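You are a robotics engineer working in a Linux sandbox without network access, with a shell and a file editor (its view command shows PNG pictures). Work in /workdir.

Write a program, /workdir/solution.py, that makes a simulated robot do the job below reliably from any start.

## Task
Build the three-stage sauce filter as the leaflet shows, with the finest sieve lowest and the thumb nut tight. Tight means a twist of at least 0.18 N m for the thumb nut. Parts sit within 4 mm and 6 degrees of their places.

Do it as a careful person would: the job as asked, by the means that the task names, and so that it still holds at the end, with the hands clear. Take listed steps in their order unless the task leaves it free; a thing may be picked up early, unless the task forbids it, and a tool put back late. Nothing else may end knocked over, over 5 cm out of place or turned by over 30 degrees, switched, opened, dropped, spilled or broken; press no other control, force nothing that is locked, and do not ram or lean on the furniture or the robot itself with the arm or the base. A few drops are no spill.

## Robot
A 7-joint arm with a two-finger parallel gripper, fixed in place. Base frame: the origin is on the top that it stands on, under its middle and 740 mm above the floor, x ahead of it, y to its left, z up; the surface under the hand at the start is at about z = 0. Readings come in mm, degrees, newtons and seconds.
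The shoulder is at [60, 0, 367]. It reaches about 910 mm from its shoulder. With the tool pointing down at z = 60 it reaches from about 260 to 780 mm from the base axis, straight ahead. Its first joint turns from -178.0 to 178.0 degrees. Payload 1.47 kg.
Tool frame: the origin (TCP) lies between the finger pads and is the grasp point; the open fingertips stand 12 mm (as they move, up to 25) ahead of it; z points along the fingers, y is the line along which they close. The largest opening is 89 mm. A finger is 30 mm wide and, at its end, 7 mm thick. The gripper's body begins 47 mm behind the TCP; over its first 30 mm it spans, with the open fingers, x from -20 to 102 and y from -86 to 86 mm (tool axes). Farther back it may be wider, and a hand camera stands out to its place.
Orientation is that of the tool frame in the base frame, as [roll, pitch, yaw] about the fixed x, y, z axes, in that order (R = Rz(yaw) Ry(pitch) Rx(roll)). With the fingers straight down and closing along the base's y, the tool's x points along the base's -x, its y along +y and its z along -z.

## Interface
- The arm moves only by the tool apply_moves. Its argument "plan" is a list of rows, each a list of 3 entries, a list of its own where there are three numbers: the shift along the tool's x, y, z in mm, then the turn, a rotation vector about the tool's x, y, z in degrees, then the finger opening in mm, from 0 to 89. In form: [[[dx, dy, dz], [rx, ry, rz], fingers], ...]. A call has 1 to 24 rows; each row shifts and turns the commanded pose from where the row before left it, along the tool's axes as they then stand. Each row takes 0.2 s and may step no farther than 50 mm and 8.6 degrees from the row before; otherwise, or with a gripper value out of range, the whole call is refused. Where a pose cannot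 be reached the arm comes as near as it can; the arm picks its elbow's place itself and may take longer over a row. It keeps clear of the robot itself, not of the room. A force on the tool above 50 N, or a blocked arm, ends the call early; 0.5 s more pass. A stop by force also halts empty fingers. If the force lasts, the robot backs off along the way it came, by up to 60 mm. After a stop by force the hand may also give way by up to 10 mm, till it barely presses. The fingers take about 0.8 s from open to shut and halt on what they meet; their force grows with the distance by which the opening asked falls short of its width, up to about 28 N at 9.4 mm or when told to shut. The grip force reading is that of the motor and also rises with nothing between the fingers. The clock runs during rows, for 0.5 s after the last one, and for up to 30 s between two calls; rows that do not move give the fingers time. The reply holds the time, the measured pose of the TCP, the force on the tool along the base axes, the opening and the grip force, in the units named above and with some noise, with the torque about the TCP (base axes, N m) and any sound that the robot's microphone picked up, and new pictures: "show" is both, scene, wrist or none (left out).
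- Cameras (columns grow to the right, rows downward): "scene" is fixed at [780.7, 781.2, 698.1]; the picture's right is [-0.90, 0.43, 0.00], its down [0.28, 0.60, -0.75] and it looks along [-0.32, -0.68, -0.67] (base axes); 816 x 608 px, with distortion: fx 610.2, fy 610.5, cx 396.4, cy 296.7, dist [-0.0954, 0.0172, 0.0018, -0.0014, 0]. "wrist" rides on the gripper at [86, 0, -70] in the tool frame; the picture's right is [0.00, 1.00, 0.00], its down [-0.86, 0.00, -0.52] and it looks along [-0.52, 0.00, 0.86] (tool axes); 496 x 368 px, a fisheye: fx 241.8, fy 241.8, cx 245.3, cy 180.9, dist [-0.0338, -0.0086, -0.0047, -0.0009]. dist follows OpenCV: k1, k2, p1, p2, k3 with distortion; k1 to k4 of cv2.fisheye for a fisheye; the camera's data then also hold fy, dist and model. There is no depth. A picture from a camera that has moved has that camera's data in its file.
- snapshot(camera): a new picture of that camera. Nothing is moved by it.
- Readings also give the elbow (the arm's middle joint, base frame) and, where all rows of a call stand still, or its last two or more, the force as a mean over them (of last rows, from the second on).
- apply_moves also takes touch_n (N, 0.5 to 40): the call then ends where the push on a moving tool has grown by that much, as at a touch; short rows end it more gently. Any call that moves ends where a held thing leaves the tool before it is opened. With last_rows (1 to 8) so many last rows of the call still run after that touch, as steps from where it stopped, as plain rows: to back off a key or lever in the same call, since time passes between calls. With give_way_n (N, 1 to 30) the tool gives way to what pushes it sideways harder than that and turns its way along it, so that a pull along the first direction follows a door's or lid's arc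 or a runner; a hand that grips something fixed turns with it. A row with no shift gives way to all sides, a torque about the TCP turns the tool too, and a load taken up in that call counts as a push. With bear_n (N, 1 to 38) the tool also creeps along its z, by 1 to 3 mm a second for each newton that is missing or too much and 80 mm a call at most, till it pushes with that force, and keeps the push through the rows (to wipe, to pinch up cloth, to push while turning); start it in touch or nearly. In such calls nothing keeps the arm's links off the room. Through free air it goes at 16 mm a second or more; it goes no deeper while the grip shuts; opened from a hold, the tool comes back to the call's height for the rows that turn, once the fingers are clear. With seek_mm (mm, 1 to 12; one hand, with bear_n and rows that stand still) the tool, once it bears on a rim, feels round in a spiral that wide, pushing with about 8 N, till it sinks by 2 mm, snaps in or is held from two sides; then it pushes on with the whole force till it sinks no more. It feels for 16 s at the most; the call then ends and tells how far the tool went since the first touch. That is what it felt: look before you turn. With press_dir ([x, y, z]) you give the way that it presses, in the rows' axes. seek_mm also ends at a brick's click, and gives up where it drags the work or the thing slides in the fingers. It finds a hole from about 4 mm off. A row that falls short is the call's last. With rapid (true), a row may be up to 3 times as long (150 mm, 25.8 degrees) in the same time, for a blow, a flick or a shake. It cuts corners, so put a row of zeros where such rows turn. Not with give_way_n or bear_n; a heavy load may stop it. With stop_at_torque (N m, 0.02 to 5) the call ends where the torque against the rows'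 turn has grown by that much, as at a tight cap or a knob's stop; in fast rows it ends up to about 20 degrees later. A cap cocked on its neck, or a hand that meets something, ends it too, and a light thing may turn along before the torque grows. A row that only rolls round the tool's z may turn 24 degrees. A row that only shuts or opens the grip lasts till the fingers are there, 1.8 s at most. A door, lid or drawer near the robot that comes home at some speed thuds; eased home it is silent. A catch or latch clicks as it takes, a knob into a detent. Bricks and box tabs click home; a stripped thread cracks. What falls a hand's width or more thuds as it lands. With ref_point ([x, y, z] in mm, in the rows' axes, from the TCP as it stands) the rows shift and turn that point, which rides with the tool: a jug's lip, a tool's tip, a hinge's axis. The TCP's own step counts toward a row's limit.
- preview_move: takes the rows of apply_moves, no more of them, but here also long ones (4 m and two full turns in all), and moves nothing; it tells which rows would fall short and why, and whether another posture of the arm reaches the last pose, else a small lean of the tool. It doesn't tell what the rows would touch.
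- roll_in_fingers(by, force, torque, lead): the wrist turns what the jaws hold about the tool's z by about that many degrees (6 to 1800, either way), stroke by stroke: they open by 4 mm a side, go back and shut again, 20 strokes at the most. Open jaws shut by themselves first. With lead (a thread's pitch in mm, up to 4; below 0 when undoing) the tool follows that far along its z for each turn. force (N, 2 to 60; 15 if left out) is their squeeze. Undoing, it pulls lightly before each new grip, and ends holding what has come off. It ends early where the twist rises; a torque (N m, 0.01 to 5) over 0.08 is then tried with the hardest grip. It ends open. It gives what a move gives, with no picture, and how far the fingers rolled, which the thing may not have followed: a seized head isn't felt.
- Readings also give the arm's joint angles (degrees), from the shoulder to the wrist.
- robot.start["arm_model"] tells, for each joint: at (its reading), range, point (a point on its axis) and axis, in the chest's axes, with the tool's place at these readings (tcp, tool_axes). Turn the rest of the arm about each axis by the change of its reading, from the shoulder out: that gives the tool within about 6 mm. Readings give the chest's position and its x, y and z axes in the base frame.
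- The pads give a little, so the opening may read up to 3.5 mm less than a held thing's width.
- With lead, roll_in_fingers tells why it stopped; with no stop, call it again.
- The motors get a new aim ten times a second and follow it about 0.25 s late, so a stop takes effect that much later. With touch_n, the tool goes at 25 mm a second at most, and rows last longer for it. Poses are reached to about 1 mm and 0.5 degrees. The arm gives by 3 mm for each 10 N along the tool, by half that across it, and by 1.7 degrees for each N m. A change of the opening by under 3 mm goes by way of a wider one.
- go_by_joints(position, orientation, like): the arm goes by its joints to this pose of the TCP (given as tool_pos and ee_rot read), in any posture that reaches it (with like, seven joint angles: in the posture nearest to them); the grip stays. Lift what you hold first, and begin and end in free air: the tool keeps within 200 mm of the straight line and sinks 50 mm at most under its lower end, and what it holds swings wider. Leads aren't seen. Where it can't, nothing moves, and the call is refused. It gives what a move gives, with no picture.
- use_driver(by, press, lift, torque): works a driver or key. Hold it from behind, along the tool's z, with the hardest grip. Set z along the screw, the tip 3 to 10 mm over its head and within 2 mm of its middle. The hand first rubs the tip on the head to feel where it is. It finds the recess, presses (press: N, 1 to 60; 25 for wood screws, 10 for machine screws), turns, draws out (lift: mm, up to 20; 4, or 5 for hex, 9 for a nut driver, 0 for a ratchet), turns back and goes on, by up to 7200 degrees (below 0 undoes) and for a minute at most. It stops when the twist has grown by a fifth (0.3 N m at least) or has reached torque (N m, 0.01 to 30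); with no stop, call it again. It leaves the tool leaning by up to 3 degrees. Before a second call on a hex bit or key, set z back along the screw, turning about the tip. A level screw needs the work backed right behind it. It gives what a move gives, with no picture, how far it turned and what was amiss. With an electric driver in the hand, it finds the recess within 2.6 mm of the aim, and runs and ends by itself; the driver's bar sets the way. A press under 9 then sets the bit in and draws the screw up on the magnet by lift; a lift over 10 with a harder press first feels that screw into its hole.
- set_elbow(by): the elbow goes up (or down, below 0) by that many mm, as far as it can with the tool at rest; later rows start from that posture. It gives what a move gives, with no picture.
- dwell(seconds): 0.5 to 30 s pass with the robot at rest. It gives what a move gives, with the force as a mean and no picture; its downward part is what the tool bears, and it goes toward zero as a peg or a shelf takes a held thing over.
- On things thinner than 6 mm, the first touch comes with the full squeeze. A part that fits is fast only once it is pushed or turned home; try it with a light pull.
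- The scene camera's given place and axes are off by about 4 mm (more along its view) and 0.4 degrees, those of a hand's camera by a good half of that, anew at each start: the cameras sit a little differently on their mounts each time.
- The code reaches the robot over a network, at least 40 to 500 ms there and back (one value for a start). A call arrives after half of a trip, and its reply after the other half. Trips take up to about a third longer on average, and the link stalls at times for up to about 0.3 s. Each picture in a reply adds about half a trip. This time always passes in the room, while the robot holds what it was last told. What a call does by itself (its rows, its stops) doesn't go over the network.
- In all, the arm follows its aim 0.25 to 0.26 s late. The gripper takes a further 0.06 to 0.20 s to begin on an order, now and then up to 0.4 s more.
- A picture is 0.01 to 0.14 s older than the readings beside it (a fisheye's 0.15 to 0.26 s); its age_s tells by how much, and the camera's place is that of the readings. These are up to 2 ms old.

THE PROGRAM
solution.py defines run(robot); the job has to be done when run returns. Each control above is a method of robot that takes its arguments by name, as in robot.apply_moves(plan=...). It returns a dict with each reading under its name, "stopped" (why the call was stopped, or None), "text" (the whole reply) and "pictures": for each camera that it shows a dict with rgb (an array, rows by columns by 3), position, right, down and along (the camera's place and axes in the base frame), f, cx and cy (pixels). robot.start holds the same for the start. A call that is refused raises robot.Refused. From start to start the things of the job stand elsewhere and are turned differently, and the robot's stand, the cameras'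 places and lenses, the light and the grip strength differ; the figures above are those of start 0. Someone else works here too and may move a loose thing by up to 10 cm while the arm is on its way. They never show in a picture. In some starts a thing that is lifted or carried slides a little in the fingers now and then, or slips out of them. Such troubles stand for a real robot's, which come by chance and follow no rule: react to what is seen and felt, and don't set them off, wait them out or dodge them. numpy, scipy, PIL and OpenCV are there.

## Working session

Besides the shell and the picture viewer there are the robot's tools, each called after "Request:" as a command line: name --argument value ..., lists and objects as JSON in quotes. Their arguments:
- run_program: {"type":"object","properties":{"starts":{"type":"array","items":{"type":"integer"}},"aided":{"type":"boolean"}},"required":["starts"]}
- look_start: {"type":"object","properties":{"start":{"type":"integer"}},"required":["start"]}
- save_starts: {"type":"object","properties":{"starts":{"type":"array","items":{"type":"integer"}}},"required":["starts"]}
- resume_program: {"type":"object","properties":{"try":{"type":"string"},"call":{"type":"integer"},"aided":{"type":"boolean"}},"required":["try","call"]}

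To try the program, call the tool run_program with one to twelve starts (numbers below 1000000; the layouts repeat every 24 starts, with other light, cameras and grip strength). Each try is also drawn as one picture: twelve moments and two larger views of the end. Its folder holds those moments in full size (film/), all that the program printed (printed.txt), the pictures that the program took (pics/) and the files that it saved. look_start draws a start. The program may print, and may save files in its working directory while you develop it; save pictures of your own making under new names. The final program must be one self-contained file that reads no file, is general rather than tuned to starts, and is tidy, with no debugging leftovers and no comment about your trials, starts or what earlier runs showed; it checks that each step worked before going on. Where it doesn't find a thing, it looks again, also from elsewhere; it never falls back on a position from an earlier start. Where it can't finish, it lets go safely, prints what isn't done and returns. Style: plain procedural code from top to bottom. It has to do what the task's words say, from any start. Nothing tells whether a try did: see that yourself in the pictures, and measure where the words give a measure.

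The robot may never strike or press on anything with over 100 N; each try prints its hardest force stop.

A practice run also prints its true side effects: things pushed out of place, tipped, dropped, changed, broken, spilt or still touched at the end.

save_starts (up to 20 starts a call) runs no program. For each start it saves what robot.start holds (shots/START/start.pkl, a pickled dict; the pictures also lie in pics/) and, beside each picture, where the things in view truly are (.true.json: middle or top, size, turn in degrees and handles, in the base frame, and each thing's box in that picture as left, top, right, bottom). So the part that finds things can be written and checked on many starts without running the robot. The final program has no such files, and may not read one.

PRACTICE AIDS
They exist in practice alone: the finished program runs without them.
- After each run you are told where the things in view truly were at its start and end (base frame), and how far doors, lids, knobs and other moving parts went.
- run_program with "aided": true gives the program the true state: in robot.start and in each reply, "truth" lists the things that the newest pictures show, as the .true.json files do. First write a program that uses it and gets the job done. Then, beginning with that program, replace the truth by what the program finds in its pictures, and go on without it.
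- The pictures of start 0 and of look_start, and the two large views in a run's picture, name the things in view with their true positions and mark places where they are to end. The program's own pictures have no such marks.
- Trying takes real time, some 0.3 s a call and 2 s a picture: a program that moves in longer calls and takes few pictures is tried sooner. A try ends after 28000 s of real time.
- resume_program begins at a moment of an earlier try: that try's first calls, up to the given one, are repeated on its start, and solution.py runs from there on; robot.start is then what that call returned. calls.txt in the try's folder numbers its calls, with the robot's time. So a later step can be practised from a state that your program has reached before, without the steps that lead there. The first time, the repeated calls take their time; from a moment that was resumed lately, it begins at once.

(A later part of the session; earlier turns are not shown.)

```bash
cd /workdir; cat src/a_geom.py src/b_kin.py src/c_shapes.py
```

```text
import numpy as np
import cv2
from scipy.spatial.transform import Rotation

UP = np.array([0.0, 0.0, 1.0])


# ---------------------------------------------------------------- geometry

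def unit(v):
    v = np.asarray(v, float)
    return v / (np.linalg.norm(v, axis=-1, keepdims=True) + 1e-12)


def turn(axis, degrees):
    """Rotation matrix for a turn about an axis."""
    return cv2.Rodrigues(unit(axis) * np.radians(degrees))[0]


def rotvec(R):
    """Rotation vector of a matrix, in degrees."""
    return Rotation.from_matrix(R).as_rotvec(degrees=True)


def angle(a, b):
    return float(np.degrees(np.arccos(np.clip(unit(a) @ unit(b), -1, 1))))


def swing(a, b):
    """The shortest rotation that takes direction a to direction b."""
    axis = np.cross(a, b)
    if np.linalg.norm(axis) < 1e-9:
        axis = np.cross(a, [0.31, 0.83, 0.46])
    return turn(axis, angle(a, b))


def heading(degrees):
    return np.array([np.cos(np.radians(degrees)), np.sin(np.radians(degrees)), 0.0])


def bearing(v):
    return float(np.degrees(np.arctan2(v[1], v[0])))


def frame(R=np.eye(3), p=(0, 0, 0)):
    T = np.eye(4)
    T[:3, :3] = R
    T[:3, 3] = p
    return T


def inverse(T):
    return frame(T[:3, :3].T, -T[:3, :3].T @ T[:3, 3])


def carry(T, points):
    return np.asarray(points, float) @ T[:3, :3].T + T[:3, 3]


def shifted(T, v):
    return frame(T[:3, :3], T[:3, 3] + v)


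# ---------------------------------------------------------------- the arm's kinematics

UPPER_ARM = np.array([52.5, 0.0, 293.0])
FOREARM = np.array([-77.5, 0.0, 342.5])
WRIST = np.array([-76.0, 0.0, 246.8])
FLANGE = np.diag([-1.0, -1.0, 1.0])
arm = {}


def learn_arm(start):
    model = start["arm_model"]
    arm["shoulder"] = np.array(start["chest position"]) + model["point"][1]
    arm["range"] = np.array(model["range"])


def about_y(q):
    c, s, o = np.cos(q), np.sin(q), np.zeros_like(q)
    return np.stack([c, o, s, o, o + 1, o, -s, o, c], -1).reshape(*np.shape(q), 3, 3)


def about_z(q):
    c, s, o = np.cos(q), np.sin(q), np.zeros_like(q)
    return np.stack([c, -s, o, s, c, o, o, o, o + 1], -1).reshape(*np.shape(q), 3, 3)


def forward(joints):
    """Tool poses and points along the arm for rows of joint angles."""
    q = np.radians(np.atleast_2d(joints)).T
    R3 = about_z(q[0]) @ about_y(q[1]) @ about_z(q[2])
    R4 = R3 @ about_y(q[3])
    R6 = R4 @ about_z(q[4]) @ about_y(q[5])
    elbow = arm["shoulder"] + R3 @ UPPER_ARM
    wrist = elbow + R4 @ FOREARM
    T = np.tile(np.eye(4), (q.shape[1], 1, 1))
    T[:, :3, :3] = R6 @ about_z(q[6]) @ FLANGE
    T[:, :3, 3] = wrist + R6 @ WRIST
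    back = R4[:, :, 2]
    links = [elbow, wrist - 280 * back, wrist - 210 * back, wrist - 140 * back, wrist - 70 * back, wrist,
             wrist + R6 @ [-76.0, 0, 0], wrist + R6 @ [-76.0, 0, 60]]
    return T, np.stack(links, 1)


def postures(T, rolls=np.arange(-172.0, 173.0, 4.0)):
    """All joint angles that give a tool pose, one family for each angle of the last joint."""
    q7 = np.radians(np.tile(rolls, 2))
    R6 = T[:3, :3] @ FLANGE @ about_z(-q7)
    d = T[:3, 3] - R6 @ WRIST - arm["shoulder"]
    l1, l2 = np.linalg.norm(UPPER_ARM), np.linalg.norm(FOREARM)
    a1, a2 = np.arctan2(UPPER_ARM[0], UPPER_ARM[2]), np.arctan2(FOREARM[0], FOREARM[2])
    bend = ((d * d).sum(1) - l1 * l1 - l2 * l2) / (2 * l1 * l2)
    q4 = a1 - a2 + np.arccos(np.clip(bend, -1, 1))
    a, b = l1 * np.sin(a1 - q4) + FOREARM[0], l1 * np.cos(a1 - q4) + FOREARM[2]
    d6 = np.einsum("nji,nj->ni", R6, d)
    sine = -d6[:, 1] / a
    q5 = np.arcsin(np.clip(sine, -1, 1))
    q5[len(rolls):] = np.pi - q5[len(rolls):]
    q6 = np.arctan2(a * np.cos(q5), b) - np.arctan2(d6[:, 0], d6[:, 2])
    R3 = R6 @ about_y(-q6) @ about_z(-q5) @ about_y(-q4)
    q1 = np.arctan2(R3[:, 1, 2], R3[:, 0, 2])
    q2 = np.arccos(np.clip(R3[:, 2, 2], -1, 1))
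    q3 = np.arctan2(R3[:, 2, 1], -R3[:, 2, 0])
    q = np.stack([q1, q2, q3, q4, q5, q6, q7], 1)[(abs(bend) < 1) & (abs(sine) < 1)]
    q = np.vstack([q, q * [1, -1, 1, 1, 1, 1, 1] + [np.pi, 0, np.pi, 0, 0, 0, 0]])
    q = (np.degrees(q) + 180) % 360 - 180
    return q[((q > arm["range"][:, 0] + 3) & (q < arm["range"][:, 1] - 3)).all(1)]


def strain(q):
    """How awkward postures are: twisted links, joints near their ends, a stretched elbow."""
    room = np.minimum(q - arm["range"][:, 0], arm["range"][:, 1] - q)
    twisted = (q[:, 0] / 110) ** 4 + (q[:, 2] / 70) ** 2 + (q[:, 4] / 70) ** 2
    return twisted + (np.maximum(0, 1 - room / 25) ** 2).sum(1) * 4 + np.maximum(0, (58 - q[:, 3]) / 14) ** 2


# ---------------------------------------------------------------- shapes

def lathe(profile, x=0.0, rings=None):
    """A solid of revolution about z from a closed (radius, height) outline; rings picks the corners that show."""
    profile = np.array(profile, float)
    r, z = profile.T
    spans = {(z[r >= radius].min(), z[r >= radius].max()): radius for radius in np.unique(r)}
    return {"profile": profile, "at": np.array([x, 0.0, 0.0]), "rings": range(len(profile)) if rings is None else rings,
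            "drums": [(radius, *span) for span, radius in spans.items()]}


def block(x0, x1, y0, y1, z0, z1):
    return np.array([[x0, y0, z0], [x1, y1, z1]], float)


def corners(box):
    return np.array([[box[i, 0], box[j, 1], box[k, 2]] for i in (0, 1) for j in (0, 1) for k in (0, 1)])


def box_lines(box):
    c = corners(box)
    return [(c[i], c[i | bit]) for i in range(8) for bit in (1, 2, 4) if not i & bit]


def loop(*points):
    return list(zip(points, points[1:] + points[:1]))


def shape(lathes=(), blocks=(), lines=(), step=2.5, clear=False):
    """A thing's solids, with points and tangents along the edges that a camera may see."""
    points, tangents = [], []
    for solid in lathes:
        for r, z in solid["profile"][list(solid["rings"])]:
            a = np.linspace(0, 2 * np.pi, int(2 * np.pi * r / step), endpoint=False)
            points.append(np.stack([r * np.cos(a), r * np.sin(a), z + 0 * a], 1) + solid["at"])
            tangents.append(np.stack([-np.sin(a), np.cos(a), 0 * a], 1))
    for a, b in lines:
        a, b = np.array(a, float), np.array(b, float)
        n = max(1, int(np.linalg.norm(b - a) / step))
        points.append(a + (np.arange(n)[:, None] + 0.5) / n * (b - a))
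        tangents.append(np.tile(unit(b - a), (n, 1)))
    return {"lathes": lathes, "blocks": blocks, "points": np.vstack(points), "tangents": np.vstack(tangents),
            "step": step, "clear": clear}


def hits(form, origins, rays):
    """How far each ray goes till it meets the shape (in the shape's axes); inf where it misses."""
    first = np.full(len(rays), np.inf)
    with np.errstate(divide="ignore", invalid="ignore"):
        for box in form["blocks"]:
            a, b = (box[0] - origins) / rays, (box[1] - origins) / rays
            enter, leave = np.minimum(a, b).max(1), np.maximum(a, b).min(1)
            first = np.where((enter < leave) & (leave > 0), np.minimum(first, np.maximum(enter, 0)), first)
        for solid in form["lathes"]:
            o = np.broadcast_to(origins - solid["at"], rays.shape)
            r0, z0 = solid["profile"].T
            r1, z1 = np.roll(solid["profile"], -1, 0).T
            dd = (rays[:, :2] ** 2).sum(1)[:, None]
            od = (o[:, :2] * rays[:, :2]).sum(1)[:, None]
            oo = (o[:, :2] ** 2).sum(1)[:, None]
            flat = z0 == z1
            t = (z0[flat] - o[:, 2:]) / rays[:, 2:]
            r = np.sqrt(np.maximum(oo + 2 * od * t + dd * t * t, 0))
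            met = (t > 0) & ((r - r0[flat]) * (r - r1[flat]) <= 0)
            first = np.minimum(first, np.where(met, t, np.inf).min(1, initial=np.inf))
            r0, r1, z0, z1 = r0[~flat], r1[~flat], z0[~flat], z1[~flat]
            slope = (r1 - r0) / (z1 - z0)
            ro, rd = r0 + slope * (o[:, 2:] - z0), slope * rays[:, 2:]
            a, b = dd - rd * rd, od - ro * rd
            root = np.sqrt(b * b - a * (oo - ro * ro))
            for t in ((-b - root) / a, (-b + root) / a):
                z = o[:, 2:] + t * rays[:, 2:]
                first = np.minimum(first, np.where((t > 0) & ((z - z0) * (z - z1) <= 0), t, np.inf).min(1))
    return first


def contour(form, eye):
    """Edge points and tangents of a shape that are seen from a place, both in the shape's axes."""
    points, tangents = [form["points"]], [form["tangents"]]
    for solid in form["lathes"]:
        e = eye - solid["at"]
        outline = solid["profile"]
        for (r0, z0), (r1, z1) in zip(outline, np.roll(outline, -1, 0)):
            n = int(np.hypot(r1 - r0, z1 - z0) / form["step"])
            if z1 <= z0 or n == 0:
                continue
            c = (r0 + (r1 - r0) / (z1 - z0) * (e[2] - z0)) / (np.hypot(e[0], e[1]) + 1e-9)
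            for side in (-1, 1) if abs(c) < 1 else ():
                a = np.arctan2(e[1], e[0]) + side * np.arccos(c)
                p0, p1 = np.array([r0 * np.cos(a), r0 * np.sin(a), z0]), np.array([r1 * np.cos(a), r1 * np.sin(a), z1])
                points.append(p0 + (np.arange(n)[:, None] + 0.5) / n * (p1 - p0) + solid["at"])
                tangents.append(np.tile(unit(p1 - p0), (n, 1)))
    points, tangents = np.vstack(points), np.vstack(tangents)
    if form["clear"]:
        return points, tangents
    rays = unit(eye - points)
    seen = np.isinf(hits(form, points + 0.3 * rays, rays))
    return points[seen], tangents[seen]
```

```bash
cd /workdir; cat src/d_view.py src/e_parts.py
```

```text
# ---------------------------------------------------------------- pictures

def project(view, points):
    """Pixel places of points in the base frame."""
    c = (points - view["T"][:3, 3]) @ view["T"][:3, :3]
    k = view["dist"]
    if view["fisheye"]:
        r = np.hypot(c[..., 0], c[..., 1]) + 1e-9
        a = np.minimum(np.arctan2(r, c[..., 2]), 1.4)
        s = a * a
        xy = c[..., :2] * (a * (1 + s * (k[0] + s * (k[1] + s * (k[2] + s * k[3])))) / r)[..., None]
    else:
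        depth = np.maximum(c[..., 2], 0.8 * np.hypot(c[..., 0], c[..., 1]) + 1e-9)
        x, y = c[..., 0] / depth, c[..., 1] / depth
        s = x * x + y * y
        g = 1 + s * (k[0] + s * (k[1] + s * k[4]))
        xy = np.stack([x * g + 2 * k[2] * x * y + k[3] * (s + 2 * x * x),
                       y * g + 2 * k[3] * x * y + k[2] * (s + 2 * y * y)], -1)
    return xy * view["f"] + view["centre"]


def sample(image, uv):
    """An image's values at pixel places; zero outside it."""
    flat = uv.reshape(-1, 2).astype(np.float32)
    padded = np.zeros((len(flat) // 1000 + 1, 1000, 2), np.float32)
    padded.reshape(-1, 2)[:len(flat)] = flat
    values = cv2.remap(image, padded, None, cv2.INTER_LINEAR)
    return values.reshape(-1, *image.shape[2:])[:len(flat)].reshape(*uv.shape[:-1], *image.shape[2:])


def blur(image, sigma):
    return cv2.GaussianBlur(image, (0, 0), sigma)


def base_view(picture):
    axes = np.array([picture["right"], picture["down"], picture["along"]]).T
    view = {"rgb": picture["rgb"], "T": frame(Rotation.from_matrix(axes).as_matrix(), picture["position"]),
            "f": np.array([picture["f"], picture["fy"]]), "centre": np.array([picture["cx"], picture["cy"]]),
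            "dist": picture["dist"], "fisheye": picture["model"] == "fisheye", "fields": {}}
    image = blur(picture["rgb"].astype(np.float32), 0.6)
    gx, gy = cv2.Scharr(image, -1, 1, 0) / 32, cv2.Scharr(image, -1, 0, 1) / 32
    view["tensor"] = np.stack([(gx * gx).mean(2), (gx * gy).mean(2), (gy * gy).mean(2)], -1)
    energy = view["tensor"][..., 0] + view["tensor"][..., 2]
    view["floor"] = (3 * np.median(energy) + (0.006 * (blur(image.mean(2), 3) + 30)) ** 2).astype(np.float32)
    view["free"] = np.ones(energy.shape, np.float32)
    return view


def field(view, sigma):
    """Which way the picture's edges run, as the cosine and sine of twice the angle, smoothed by about sigma pixels."""
    level = int(np.clip(np.round(2 * np.log2(sigma)), -1, 6))
    if level not in view["fields"]:
        xx, xy, yy = np.moveaxis(view["tensor"], -1, 0)
        ways = np.stack([xx - yy, 2 * xy], -1) * (view["free"] / (xx + yy + view["floor"]))[..., None]
        view["fields"][level] = blur(ways, 2 ** (level / 2))
    return view["fields"][level]


def edges_in(view, form, T):
    """The shape's seen edge points: in the base frame, in pixels, their pixel normals and their length in pixels."""
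    points, tangents = contour(form, carry(inverse(T), view["T"][:3, 3]))
    points = carry(T, points)
    uv = project(view, points)
    along = project(view, points + tangents @ T[:3, :3].T) - uv
    length = np.linalg.norm(along, axis=1) * form["step"]
    keep = sample(view["free"], uv) > 0.99
    return points[keep], uv[keep], unit(along[keep])[:, ::-1] * [1, -1], length[keep]


def edge_peaks(view, uv, normals, reach):
    """Along each normal: where the picture has edges that run the right way, and how clear they are (0 to 1)."""
    steps = np.arange(-reach - 0.5, reach + 0.6, 0.5)
    places = uv[:, None] + steps[:, None] * normals[:, None]
    tensor = sample(view["tensor"], places)
    nx, ny = normals[:, :1], normals[:, 1:]
    across = tensor[..., 0] * nx * nx + 2 * tensor[..., 1] * nx * ny + tensor[..., 2] * ny * ny
    energy = tensor[..., 0] + tensor[..., 2]
    clarity = np.clip((5 * across - 4 * energy) / (energy + sample(view["floor"], uv)[:, None]), 0, 1)
    g = np.sqrt(np.maximum(across, 0))
    left, mid, right = g[:, :-2], g[:, 1:-1], g[:, 2:]
    peak = (mid > left) & (mid >= right)
    offsets = steps[1:-1] + 0.25 * (left - right) / np.minimum(left - 2 * mid + right, -1e-6) * peak
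    return offsets, clarity[:, 1:-1] * peak * (sample(view["free"], places[:, 1:-1]) > 0.99)


def pixel_slopes(view, points, normals, pivot):
    """How far edge points move along their pixel normals for a shift (mm) and a turn (degrees) about the pivot."""
    uv = project(view, points)
    shift = np.stack([((project(view, points + e) - uv) * normals).sum(1) for e in np.eye(3)], 1)
    return np.hstack([shift, np.radians(np.cross(points - pivot, shift))])


def moved(T, delta, pivot):
    R = turn(delta[3:], np.linalg.norm(delta[3:]))
    return frame(R @ T[:3, :3], R @ (T[:3, 3] - pivot) + pivot + delta[:3])


def matches(offsets, clarity, expected, width):
    """The likeliest edge for each point, and how much it is believed."""
    belief = clarity * np.exp(-0.5 * ((offsets - expected[:, None]) / width) ** 2)
    total = belief.sum(1)
    return (belief * offsets).sum(1) / (total + 1e-9), total / (total + 0.25)


def fit(form, T, views, slack, widths=(2.5, 1.5, 1.0, 0.7)):
    """Moves a shape onto the pictures' edges. slack: how far it may be off, as 3 shifts and 3 turns (base axes)."""
    middle = form["points"].mean(0)
    prior = np.diag(1 / np.array(slack, float) ** 2)
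    gone = np.zeros(6)
    for width in widths:
        pivot = carry(T, middle)
        rows = []
        for view in views:
            points, uv, normals, length = edges_in(view, form, T)
            if len(points):
                rows.append((pixel_slopes(view, points, normals, pivot), np.minimum(length, 3) / 6,
                             *edge_peaks(view, uv, normals, np.ceil(2.5 * width + 1))))
        if not rows:
            break
        slopes, weight, offsets, clarity = (np.concatenate(column) for column in zip(*rows))
        delta = np.zeros(6)
        for _ in range(4):
            target, belief = matches(offsets, clarity, slopes @ delta, width)
            w = slopes.T * (weight * belief / width ** 2)
            delta = np.linalg.solve(w @ slopes + prior, w @ target - prior @ gone)
        gone += delta
        T = moved(T, delta, pivot)
    return T


def support(view, form, T):
    """The length in pixels of the shape's edges in a view, and how much of it the picture bears out."""
    _, uv, normals, length = edges_in(view, form, T)
    if not len(uv):
        return np.zeros(2)
    offsets, clarity = edge_peaks(view, uv, normals, 2)
    return np.array([length.sum(), length @ (clarity * np.exp(-0.5 * (offsets / 0.9) ** 2)).max(1)])


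def calibrate(views, things, spread, widths=(2.5, 1.5, 1.0, 0.7)):
    """Finds the error of a camera's mount (a pose in its own axes) together with the poses of things.
    Each thing is [shape, pose, slack]; a pose of None stands for the hand."""
    mount = inverse(views[0]["told"]) @ views[0]["T"]
    slack = np.concatenate([spread] + [thing[2] for thing in things])
    prior = np.diag(1 / slack ** 2)
    gone = np.zeros(len(slack))
    gone[:6] = [*mount[:3, 3], *rotvec(mount[:3, :3])]
    for width in widths:
        rows = []
        for view in views:
            R, eye = view["T"][:3, :3], view["T"][:3, 3]
            for i, (form, T, _) in enumerate(things):
                seen, T = (view, T) if T is not None else (dict(view, free=view["lens"]), view["tool"])
                points, uv, normals, length = edges_in(seen, form, T)
                if not len(points):
                    continue
                slopes = np.zeros((len(points), len(slack)))
                slopes[:, :6] = -(pixel_slopes(view, points, normals, eye).reshape(-1, 2, 3) @ R).reshape(-1, 6)
                slopes[:, 6 * i + 6:6 * i + 12] = pixel_slopes(view, points, normals, T[:3, 3])
                rows.append((slopes, np.minimum(length, 3) / 6,
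                             *edge_peaks(seen, uv, normals, np.ceil(2.5 * width + 1))))
        slopes, weight, offsets, clarity = (np.concatenate(column) for column in zip(*rows))
        delta = np.zeros(len(slack))
        for _ in range(6):
            target, belief = matches(offsets, clarity, slopes @ delta, width)
            w = slopes.T * (weight * belief / width ** 2)
            delta = np.linalg.solve(w @ slopes + prior, w @ target - prior @ gone)
        gone += delta
        mount = mount @ moved(np.eye(4), delta[:6], np.zeros(3))
        for view in views:
            view["T"] = view["told"] @ mount
        for i, thing in enumerate(things):
            if thing[1] is not None:
                thing[1] = moved(thing[1], delta[6 * i + 6:6 * i + 12], thing[1][:3, 3])
    return mount


# ---------------------------------------------------------------- the things of the job (origin: bottom middle)

def rectangle(x0, x1, y0, y1, z):
    return loop((x0, y0, z), (x1, y0, z), (x1, y1, z), (x0, y1, z))


def hoop(r, z, x=0.0, n=24):
    return np.array([r * heading(a) + [x, 0, z] for a in np.arange(n) * 360 / n])


SEAT = 83.0
POST = block(-6, 6, -6, 6, 12, 118)
BASE = block(-27.5, 127.5, -60, 60, 0, 12)
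HUB = block(-13, 13, -13, 13, 0, 26)
SIEVE = shape([lathe([(22, 0), (25.3, 0), (25.3, 7), (29, 7), (29, 25), (26, 25), (26, 8.5), (0, 8.5), (0, 7), (22, 7)],
                     rings=[1, 3, 4, 5])])
BOARD = shape(blocks=[block(-95, 95, -140, 140, 0, 10)], lines=rectangle(-95, 95, -140, 140, 10), step=8)
FORM = {
    "stand": shape([lathe([(28.3, 12), (31, 12), (31, 16), (28.7, 16)], SEAT),
                    lathe([(0, 118), (3.5, 118), (3.5, 128), (0, 128)], rings=[2])], [BASE, POST],
                   rectangle(-27, 127, -59.5, 59.5, 11.6) + rectangle(-27.5, 127.5, -60, 60, 0) + box_lines(POST)),
    "jar": shape([lathe([(0, 0), (26.4, 0.5), (27, 2), (27, 51), (23, 58), (23, 63), (22.2, 64), (0, 64)], rings=[1, 6])],
                 clear=True),
    "sleeve": shape([lathe([(9.3, 0), (13.2, 0), (13.2, 82), (9.3, 82)])]),
    "arm": shape([lathe([(22.5, 0), (34, 0), (34, 8), (22.5, 8)], SEAT)], [HUB, block(13, 52, -9, 9, 0, 8)],
                 box_lines(HUB) + rectangle(-6.75, 6.75, -6.75, 6.75, 26)
                 + [((13, y, z), (50, y, z)) for y in (-9, 9) for z in (0, 8)]),
    "nut": shape([lathe([(0, 0), (11, 0), (11, 9), (15.5, 9), (16.5, 10), (16.5, 22), (15.5, 23), (0, 23)],
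                        rings=[1, 4, 5])], step=1.5),
    "funnel": shape([lathe([(4, 0), (6, 0), (6, 15), (20.5, 31.5), (20.5, 34), (29, 34), (29, 52), (26, 52), (26, 37.5),
                            (19, 37), (4, 15)], rings=[1, 5, 6, 7, 8, 9])]),
    "blue": SIEVE,
    "yellow": SIEVE,
    "red": SIEVE,
    "cup": shape([lathe([(22, 0), (25.3, 0), (25.3, 7), (29, 7), (29, 43), (26, 43), (26, 8), (22.5, 8)],
                        rings=[1, 3, 4, 5, 7])]),
    "plate": shape([lathe([(0, 0), (25, 0), (25, 2), (3, 2), (3, 17), (6.5, 17), (6.5, 31), (0, 31)],
                          rings=[1, 2, 5, 6])], step=2),
    "lid": shape([lathe([(0, 0), (25.3, 0), (25.3, 7), (30, 7), (30, 10), (8, 10), (10, 12.5), (10, 25), (8, 27),
                         (0, 27)], rings=[1, 3, 4, 6, 7])], step=2),
    "holder": shape([lathe([(21, 0), (27.5, 0), (27.5, 36), (21, 36)], rings=[1, 2, 3])]),
    "leaflet": shape(lines=loop((0, -210, 2), (0, 210, 2), (152, 210, 265), (152, -210, 265)), step=10),
    "left board": BOARD,
    "right board": BOARD,
}

# Each thing's colour, and points that have this colour from whatever side they are seen.
SKIN = {
    "stand": ("green", np.vstack([hoop(45, 12, 60), hoop(18, 12, 60, 8)])),
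    "jar": ("pale", hoop(15, 30)),
    "sleeve": ("black", np.vstack([hoop(9, z, n=6) for z in (8, 30, 52, 74)])),
    "arm": ("green", np.vstack([hoop(28, 4, SEAT, 12), hoop(9, 12, n=8), hoop(4, 4, 35, 4)])),
    "nut": ("black", hoop(11, 16)),
    "funnel": ("pale", hoop(27.5, 48)),
    "blue": ("blue", hoop(27.5, 21)),
    "yellow": ("yellow", hoop(27.5, 21)),
    "red": ("red", hoop(27.5, 21)),
    "cup": ("pale", hoop(27.5, 39)),
    "plate": ("black", hoop(3, 24)),
    "lid": ("black", hoop(6, 19)),
    "holder": ("brown", hoop(24, 28)),
    "leaflet": ("white", np.array([[152 * k, y, 265 * k] for k in (0.03, 0.4, 0.95) for y in range(-200, 201, 50)])),
    "left board": ("wood", hoop(80, 10)),
    "right board": ("wood", hoop(80, 10)),
}

# What gives a thing away: level rings of a colour, or of edges, with their height and their inner and outer radius.
CLUE = {
    "stand": [("green", 12, -9, 55)],
    "jar": [("edge", 1, 24, 29), ("edge", 64, 20, 25)],
    "sleeve": [("black", 15, -9, 12)],
    "arm": [("green", 6, 23, 33), ("edge", 8, 31, 36), ("edge", 4, 20, 25)],
    "nut": [("black", 18, -9, 14)],
    "funnel": [("edge", 52, 25, 30)],
    "blue": [("blue", 20, 24, 30)],
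    "yellow": [("yellow", 20, 24, 30)],
    "red": [("red", 20, 24, 30)],
    "cup": [("edge", 43, 25, 30)],
    "plate": [("edge", 2, 22, 28), ("black", 24, -9, 6)],
    "lid": [("edge", 10, 27, 33), ("black", 20, -9, 9)],
    "holder": [("brown", 30, 21, 28)],
}

# Ranges of log(red / green), log(blue / green) and brightness, all measured against the table top.
TINT = {
    "blue": [(-9, 0.1), (0.3, 9), (0, 9)],
    "yellow": [(0.12, 0.55), (-9, -0.4), (0.2, 9)],
    "red": [(0.55, 9), (-0.4, 9), (0, 9)],
    "brown": [(0.3, 0.8), (-0.8, -0.1), (0.1, 1.1)],
    "black": [(-0.08, 0.3), (-0.2, 0.3), (-1, 0.68)],
    "green": [(-9, 0.02), (-0.15, 0.25), (-1, 0.75)],
    "pale": [(-0.25, 0.32), (-0.3, 0.28), (0.45, 9)],
    "wood": [(0.12, 0.35), (-0.35, -0.02), (0.5, 9)],
    "white": [(0.02, 0.25), (0.03, 0.3), (0.8, 9)],
}


def box_gap(box, points):
    d = abs(points - box.mean(0)) - (box[1] - box[0]) / 2
    return np.linalg.norm(np.maximum(d, 0), axis=-1) + np.minimum(d.max(-1), 0)


def drum_gap(radius, low, high, points):
    a, b = np.hypot(points[..., 0], points[..., 1]) - radius, abs(points[..., 2] - (low + high) / 2) - (high - low) / 2
    return np.hypot(np.maximum(a, 0), np.maximum(b, 0)) + np.minimum(np.maximum(a, b), 0)


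def gap(name, T, points):
    """Distance of points from a thing, taken as solid; below zero inside it."""
    p = carry(inverse(T), points)
    if name == "leaflet":
        return np.maximum(box_gap(block(0, 193, -210, 210, -50, 265), p), p @ [-0.867, 0, 0.498])
    gaps = [box_gap(box, p) for box in FORM[name]["blocks"]]
    gaps += [drum_gap(*drum, p - solid["at"]) for solid in FORM[name]["lathes"] for drum in solid["drums"]]
    return np.min(gaps, 0)


PLINTH = block(-145, 145, -132, 212, 62, 102)


def robot_gap(points):
    """Distance of points from the robot's own plate and column."""
    return np.minimum(box_gap(PLINTH, points), drum_gap(66, 0, 450, points - [60, 0, 0]))


def fingertip(opening):
    """How far the fingertips stand ahead of the TCP."""
    return np.sqrt(55 ** 2 - (opening / 2 - 9) ** 2) - 30.04


def pads(opening):
    h, t = opening / 2, fingertip(opening)
    return [block(-15, 15, h, h + 7, t - 39, t), block(-15, 15, -h - 7, -h, t - 39, t)]


def fingers(opening):
    h, t = opening / 2, fingertip(opening)
    boxes = [block(-9, 9, h + 7, h + 13, t - 39, t - 11), block(-14, 14, h, h + 17, t - 55, t - 38),
             block(-8, 8, h + 10, h + 30, t - 75, t - 46), block(-8, 8, h + 10, h + 52 - h / 4.5, t - 100, t - 60)]
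    return pads(opening) + boxes + [np.sort(box * [1, -1, 1], 0) for box in boxes]


PALM = [block(-20, 20, -52, 52, -77, -47), block(-38, 38, -52, 52, -152, -77), block(-38, 38, -38, 38, -250, -152),
        block(-57, -33, -17, 17, -119, -82), block(70, 109, -19, 19, -102, -64), block(30, 85, -15, 15, -135, -85)]
FINGER_EDGES = shape(lines=[np.array(line) * [1, side, 1] for side in (-1, 1) for line in (
    [(15, 47, 10.4), (15, 50.5, 10.4)], [(12, 44.4, 10.2), (-12, 44.4, 10.2)], [(-15, 44.4, 7), (-15, 44.4, -22)],
    [(15, 51.7, 10), (15, 51.7, 2)], [(9, 57.4, -3), (9, 57.4, -16)])], step=1.5)
```

```bash
cd /workdir; cat src/f_find.py src/z_log.py
```

```text
# ---------------------------------------------------------------- finding things

ORDER = ["jar", "sleeve", "arm", "nut", "funnel", "blue", "yellow", "red", "cup", "plate", "lid"]
cameras = {}
PLINTH_EDGES = shape(lines=box_lines(PLINTH), step=20)["points"]


def pose_of(reply):
    return frame(Rotation.from_euler("xyz", reply["ee_rot"], degrees=True).as_matrix(), reply["tool_pos"])


def cover(view, points, margin):
    """Marks the part of a picture that some points enclose as hidden."""
    ahead = unit(points - view["T"][:3, 3]) @ view["T"][:3, 2] > 0.2
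    if ahead.any():
        hull = cv2.convexHull(np.round(project(view, points[ahead])).astype(np.int32))
        cv2.fillConvexPoly(view["free"], hull, 0)
        cv2.polylines(view["free"], [hull], True, 0, 2 * margin)


def wrist_view(reply):
    view = base_view(reply["pictures"]["wrist"])
    tool = view["tool"] = pose_of(reply)
    camera = view["camera"] = cameras.setdefault("wrist", {"told": inverse(tool) @ view["T"], "mount": np.eye(4)})
    view["told"] = tool @ camera["told"]
    view["T"] = view["told"] @ camera["mount"]
    rows, columns = np.indices(view["free"].shape)
    view["free"][np.hypot(columns - view["centre"][0], rows - view["centre"][1]) > 0.97 * view["f"][0]] = 0
    view["lens"] = view["free"].copy()
    for box in fingers(reply["opening"]) + PALM[:1]:
        cover(view, carry(tool, corners(box)), 3)
    cover(view, PLINTH_EDGES, 2)
    return view


def scene_view(reply):
    view = base_view(reply["pictures"]["scene"])
    camera = view["camera"] = cameras.setdefault("scene", {"mount": np.eye(4)})
    view["told"] = view["T"]
    view["T"] = view["told"] @ camera["mount"]
    for box in fingers(reply["opening"]) + PALM:
        cover(view, carry(pose_of(reply), corners(box)), 4)
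    links = forward(reply["joint angles"])[1][0]
    for a, b in zip([arm["shoulder"] * [1, 1, 0.3], arm["shoulder"], *links], [arm["shoulder"], *links]):
        cover(view, np.vstack([end + hoop(55, z, n=8) for end in (a, b) for z in (-35, 35)]), 2)
    cover(view, PLINTH_EDGES, 2)
    return view


def spots(centre, radius, step):
    """A square grid of places round a centre."""
    x, y = (np.arange(-(r // step), r // step + 1) * step for r in np.broadcast_to(radius, 2))
    return np.stack(np.meshgrid(x, y, [0.0]), -1)[:, :, 0] + centre


def learn_table(views, centre):
    """Notes the colour that the table top has for the camera of these views."""
    places = [project(view, spots(centre, 300, 10)) for view in views]
    colours = [sample(view["rgb"], uv)[sample(view["free"], uv) > 0.99] for view, uv in zip(views, places)]
    views[0]["camera"]["table"] = np.median(np.vstack(colours), 0)


def tinted(view, points, colour):
    """How well points show a colour (0 to 1), and whether they are in view."""
    uv = project(view, points)
    c = (sample(view["rgb"], uv) + 4.0) / (view["camera"]["table"] + 4)
    values = np.log(c[..., 0] / c[..., 1]), np.log(c[..., 2] / c[..., 1]), c.mean(-1)
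    inside = [np.clip(np.minimum(v - low, high - v) / 0.08 + 0.5, 0, 1) for v, (low, high) in zip(values, TINT[colour])]
    seen = sample(view["free"], uv) > 0.99
    return np.prod(inside, 0) * seen, seen


def annulus(inner, outer, step):
    offsets = spots(np.zeros(3), outer + step, step)
    r = np.linalg.norm(offsets, axis=-1)
    weight = np.clip(np.minimum(r - inner, outer - r) / step + 0.5, 0, 1)
    return (weight / weight.sum()).astype(np.float32), offsets


def colour_map(views, grid, step, colour, inner, outer):
    """Where the views agree that a ring or disc of a colour lies, with none of it round about."""
    shown, seen = np.moveaxis(np.array([tinted(view, grid, colour) for view in views], np.float32), 1, 0)
    agreed = ((np.sqrt(shown).sum(0) / (seen.sum(0) + 0.3)) ** 3).astype(np.float32)
    inside, outside = (cv2.filter2D(agreed, -1, annulus(a, b, step)[0])
                       for a, b in ((inner, outer), (outer + 20, outer + 30)))
    return inside - 0.7 * outside


def ring_map(views, grid, step, inner, outer):
    """Where the views show the edge of a level ring."""
    weight, offsets = annulus(inner, outer, step)
    doubled = 2 * np.arctan2(offsets[..., 1], offsets[..., 0])
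    total, count = 0, 1.0
    for view in views:
        uv = project(view, grid)
        ways = sample(field(view, 0.5), uv)
        a = 0.5 * np.arctan2(ways[..., 1], ways[..., 0])
        dy, dx = (np.cos(a) * slope[..., 0] + np.sin(a) * slope[..., 1] for slope in np.gradient(uv, axis=(0, 1)))
        a, clarity = 2 * np.arctan2(dy, dx), np.hypot(ways[..., 0], ways[..., 1])
        for wave in (np.cos, np.sin):
            total += cv2.filter2D((wave(a) * clarity).astype(np.float32), -1, weight * wave(doubled))
        count += cv2.filter2D(sample(view["free"], uv), -1, weight)
    return total / count


def clues(name, views, area, others):
    """Places where a thing may be, the likeliest first. The area is a pose on the table with a half length and width."""
    place, half, step = *area, 2.5
    grid = carry(place, spots(np.zeros(3), np.add(half, 40), step))
    score = 0
    for kind, z, inner, outer in CLUE[name]:
        maps = [ring_map(views, grid + (floor + z) * UP, step, inner, outer) if kind == "edge" else
                0.5 * colour_map(views, grid + (floor + z) * UP, step, kind, inner, outer) for floor in (0, 10)]
        best = np.max(maps, 0).astype(np.float32)
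        score = score + 0.4 * best + 0.6 * cv2.dilate(best, np.ones((7, 7)))
    points, score = grid[16:-16, 16:-16].reshape(-1, 3), score[16:-16, 16:-16].ravel()
    score[robot_gap(points + 80 * UP) < -20] = 0
    found, least = [], 0.02
    while len(found) < (6 if name == "jar" else 4) and score.max() > least:
        place, best = points[score.argmax()], score.max()
        score[np.linalg.norm(points - place, axis=1) < 0.6 * CLUE[name][0][3] + 18] = 0
        column = place + np.outer([8, 20, 40] if name == "arm" else [20, 40], UP)
        if all(gap(other, T, column).min() > -3 for other, T in others.items()):
            found.append(place)
            least = max(least, 0.3 * best)
    return found


def middle(name):
    """The point of a thing that its clues point at."""
    return np.array({"stand": [50.0, 0, 12], "arm": [SEAT, 0, 4]}.get(name, SKIN[name][1].mean(0)))


def rests(name):
    """Groups of poses in which a thing may have come to rest, its middle over the origin."""
    if name in ("stand", "arm"):
        groups = [[(turn(UP, a), 0 if name == "stand" else 6) for a in range(0, 360, 9)]]
    else:
        leans = {"nut": [(63, 0), (63, 10), (90, 0), (90, 10)], "sleeve": [(90, 3), (76, 0)],
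                 "holder": []}.get(name, [(10, 0), (21, 0)])
        groups = [[(np.eye(3), 0), (np.eye(3), 10)],
                  [(turn(heading(a), tilt), z) for tilt, z in leans
                   for a in range(0, 360, {"nut": 30, "sleeve": 15}.get(name, 45))]]
    return [[frame(R, -R @ middle(name) * [1, 1, 0] + (z - (FORM[name]["points"] @ R[2]).min()) * UP) for R, z in group]
            for group in groups if group]


def sweep(name, T, views, radius, step):
    """Slides a pose over the table; gives the best score and where it was."""
    offsets = spots(np.zeros(3), radius, step).reshape(-1, 1, 3)
    colour, skin = SKIN[name]
    edge, shade, count = np.zeros(len(offsets)), 0, 1e-6
    for view in views:
        points, _, normals, length = edges_in(view, FORM[name], T)
        if len(points) < 20:
            continue
        pick = slice(None, None, len(points) // 70 + 1)
        nx, ny = normals[pick].T
        scale = view["f"][0] / np.linalg.norm(T[:3, 3] - view["T"][:3, 3])
        ways = sample(field(view, 0.6 * step * scale), project(view, points[pick] + offsets))
        edge += (ways[..., 0] * (nx * nx - ny * ny) + ways[..., 1] * 2 * nx * ny) @ length[pick] / length[pick].sum()
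        shade += tinted(view, carry(T, skin[::2]) + offsets, colour)[0].mean(1)
        count += 1
    score = edge / (count + 0.5) * (0.3 + shade / count)
    return score.max(), shifted(T, offsets[score.argmax(), 0])


def quality(name, T, views):
    """How well the views bear a pose out: the share of its edges that show, less where its colour is missing."""
    length, shown = np.sum([support(view, FORM[name], T) for view in views], 0)
    colour, skin = SKIN[name]
    shade, seen = np.sum([tinted(view, carry(T, skin), colour) for view in views], (0, 2))
    return shown / (length + 40) * min(1, 0.3 + shade / (seen + 1e-6))


def settle(name, T, views, widths=(2.5, 1.5, 1.0, 0.7)):
    """Fits a pose to the views."""
    if name not in ORDER:
        return fit(FORM[name], T, views, [8, 8, 0.01, 0.01, 0.01, 5], widths)
    return fit(FORM[name], T, views, [5, 5, 4, 8, 8, 8], widths)


def without(view, things):
    """A view in which some things are covered."""
    view = dict(view, free=view["free"].copy(), fields={})
    for name, T in things.items():
        if name == "stand":
            cover(view, carry(T, corners(POST)), 1)
            for seat in np.round(project(view, carry(T, hoop(30, 14, SEAT, 48)))).astype(np.int32)[None]:
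                cv2.polylines(view["free"], [seat], True, 0, 4)
        elif "board" not in name:
            cover(view, carry(T, FORM[name]["points"]), 1)
    return view


def search(name, views, area, world):
    """The best pose for a thing within an area, with its quality."""
    others = {other: T for other, T in world.items() if other != name and {name, other} != {"funnel", "holder"}}
    views = [without(view, others) for view in views]
    best = (0.0, None)
    for place in clues(name, views, area, others):
        for group in rests(name):
            reach, step = (32, 4) if name in ("sleeve", "stand") else (12, 3)
            tries = sorted((sweep(name, shifted(T, place), views, reach, step) for T in group), key=lambda one: -one[0])
            for _, T in tries[:1 if len(group) < 3 else 3]:
                T = settle(name, T, views, (3.5, 2.5, 1.5, 1.0, 0.7))
                if all(gap(other, pose, carry(T, SKIN[name][1])).min() > -4 for other, pose in others.items()):
                    best = max(best, (quality(name, T, views), T), key=lambda one: one[0])
                if DEBUG: print("   ", name, len(group), place.round(), round(_, 2), round(quality(name, T, views), 2), carry(T, [0,0,0]).round(), round(angle(T[:3,2],UP)))
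            if best[0] > SURE:
                return best
    return best


def search_flat(name, views, guesses, radius):
    """The best pose for a large thing that stands level, near one of some guesses and turned little from it."""
    tries = [sweep(name, guess @ frame(turn(UP, a)), views, radius, 12) for guess in guesses for a in range(-20, 21, 5)]
    poses = [settle(name, T, views, (6, 4, 2.5, 1.5, 1.0)) for _, T in sorted(tries, key=lambda one: -one[0])[:3]]
    return max(((quality(name, T, views), T) for T in poses), key=lambda one: one[0])
DEBUG=0
SURE=0.66


# ---- development only: record every call
import pickle as _pickle, time as _time, traceback as _tb
_run = run
class _Logged:
    def __init__(self, robot):
        self._r = robot; self.start = robot.start; self.Refused = robot.Refused; self.log = [("start", {}, robot.start)]
    def __getattr__(self, name):
        f = getattr(self._r, name)
        def call(**kw):
            try: r = f(**kw)
            except self.Refused as e:
                self.log.append((name, kw, {"refused": str(e)})); raise
            self.log.append((name, kw, r)); return r
        return call
def run(robot):
    L = _Logged(robot)
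    try: _run(L)
    finally:
        _pickle.dump(L.log, open("log.pkl", "wb")); print("cpu", round(_time.process_time(), 1))
```

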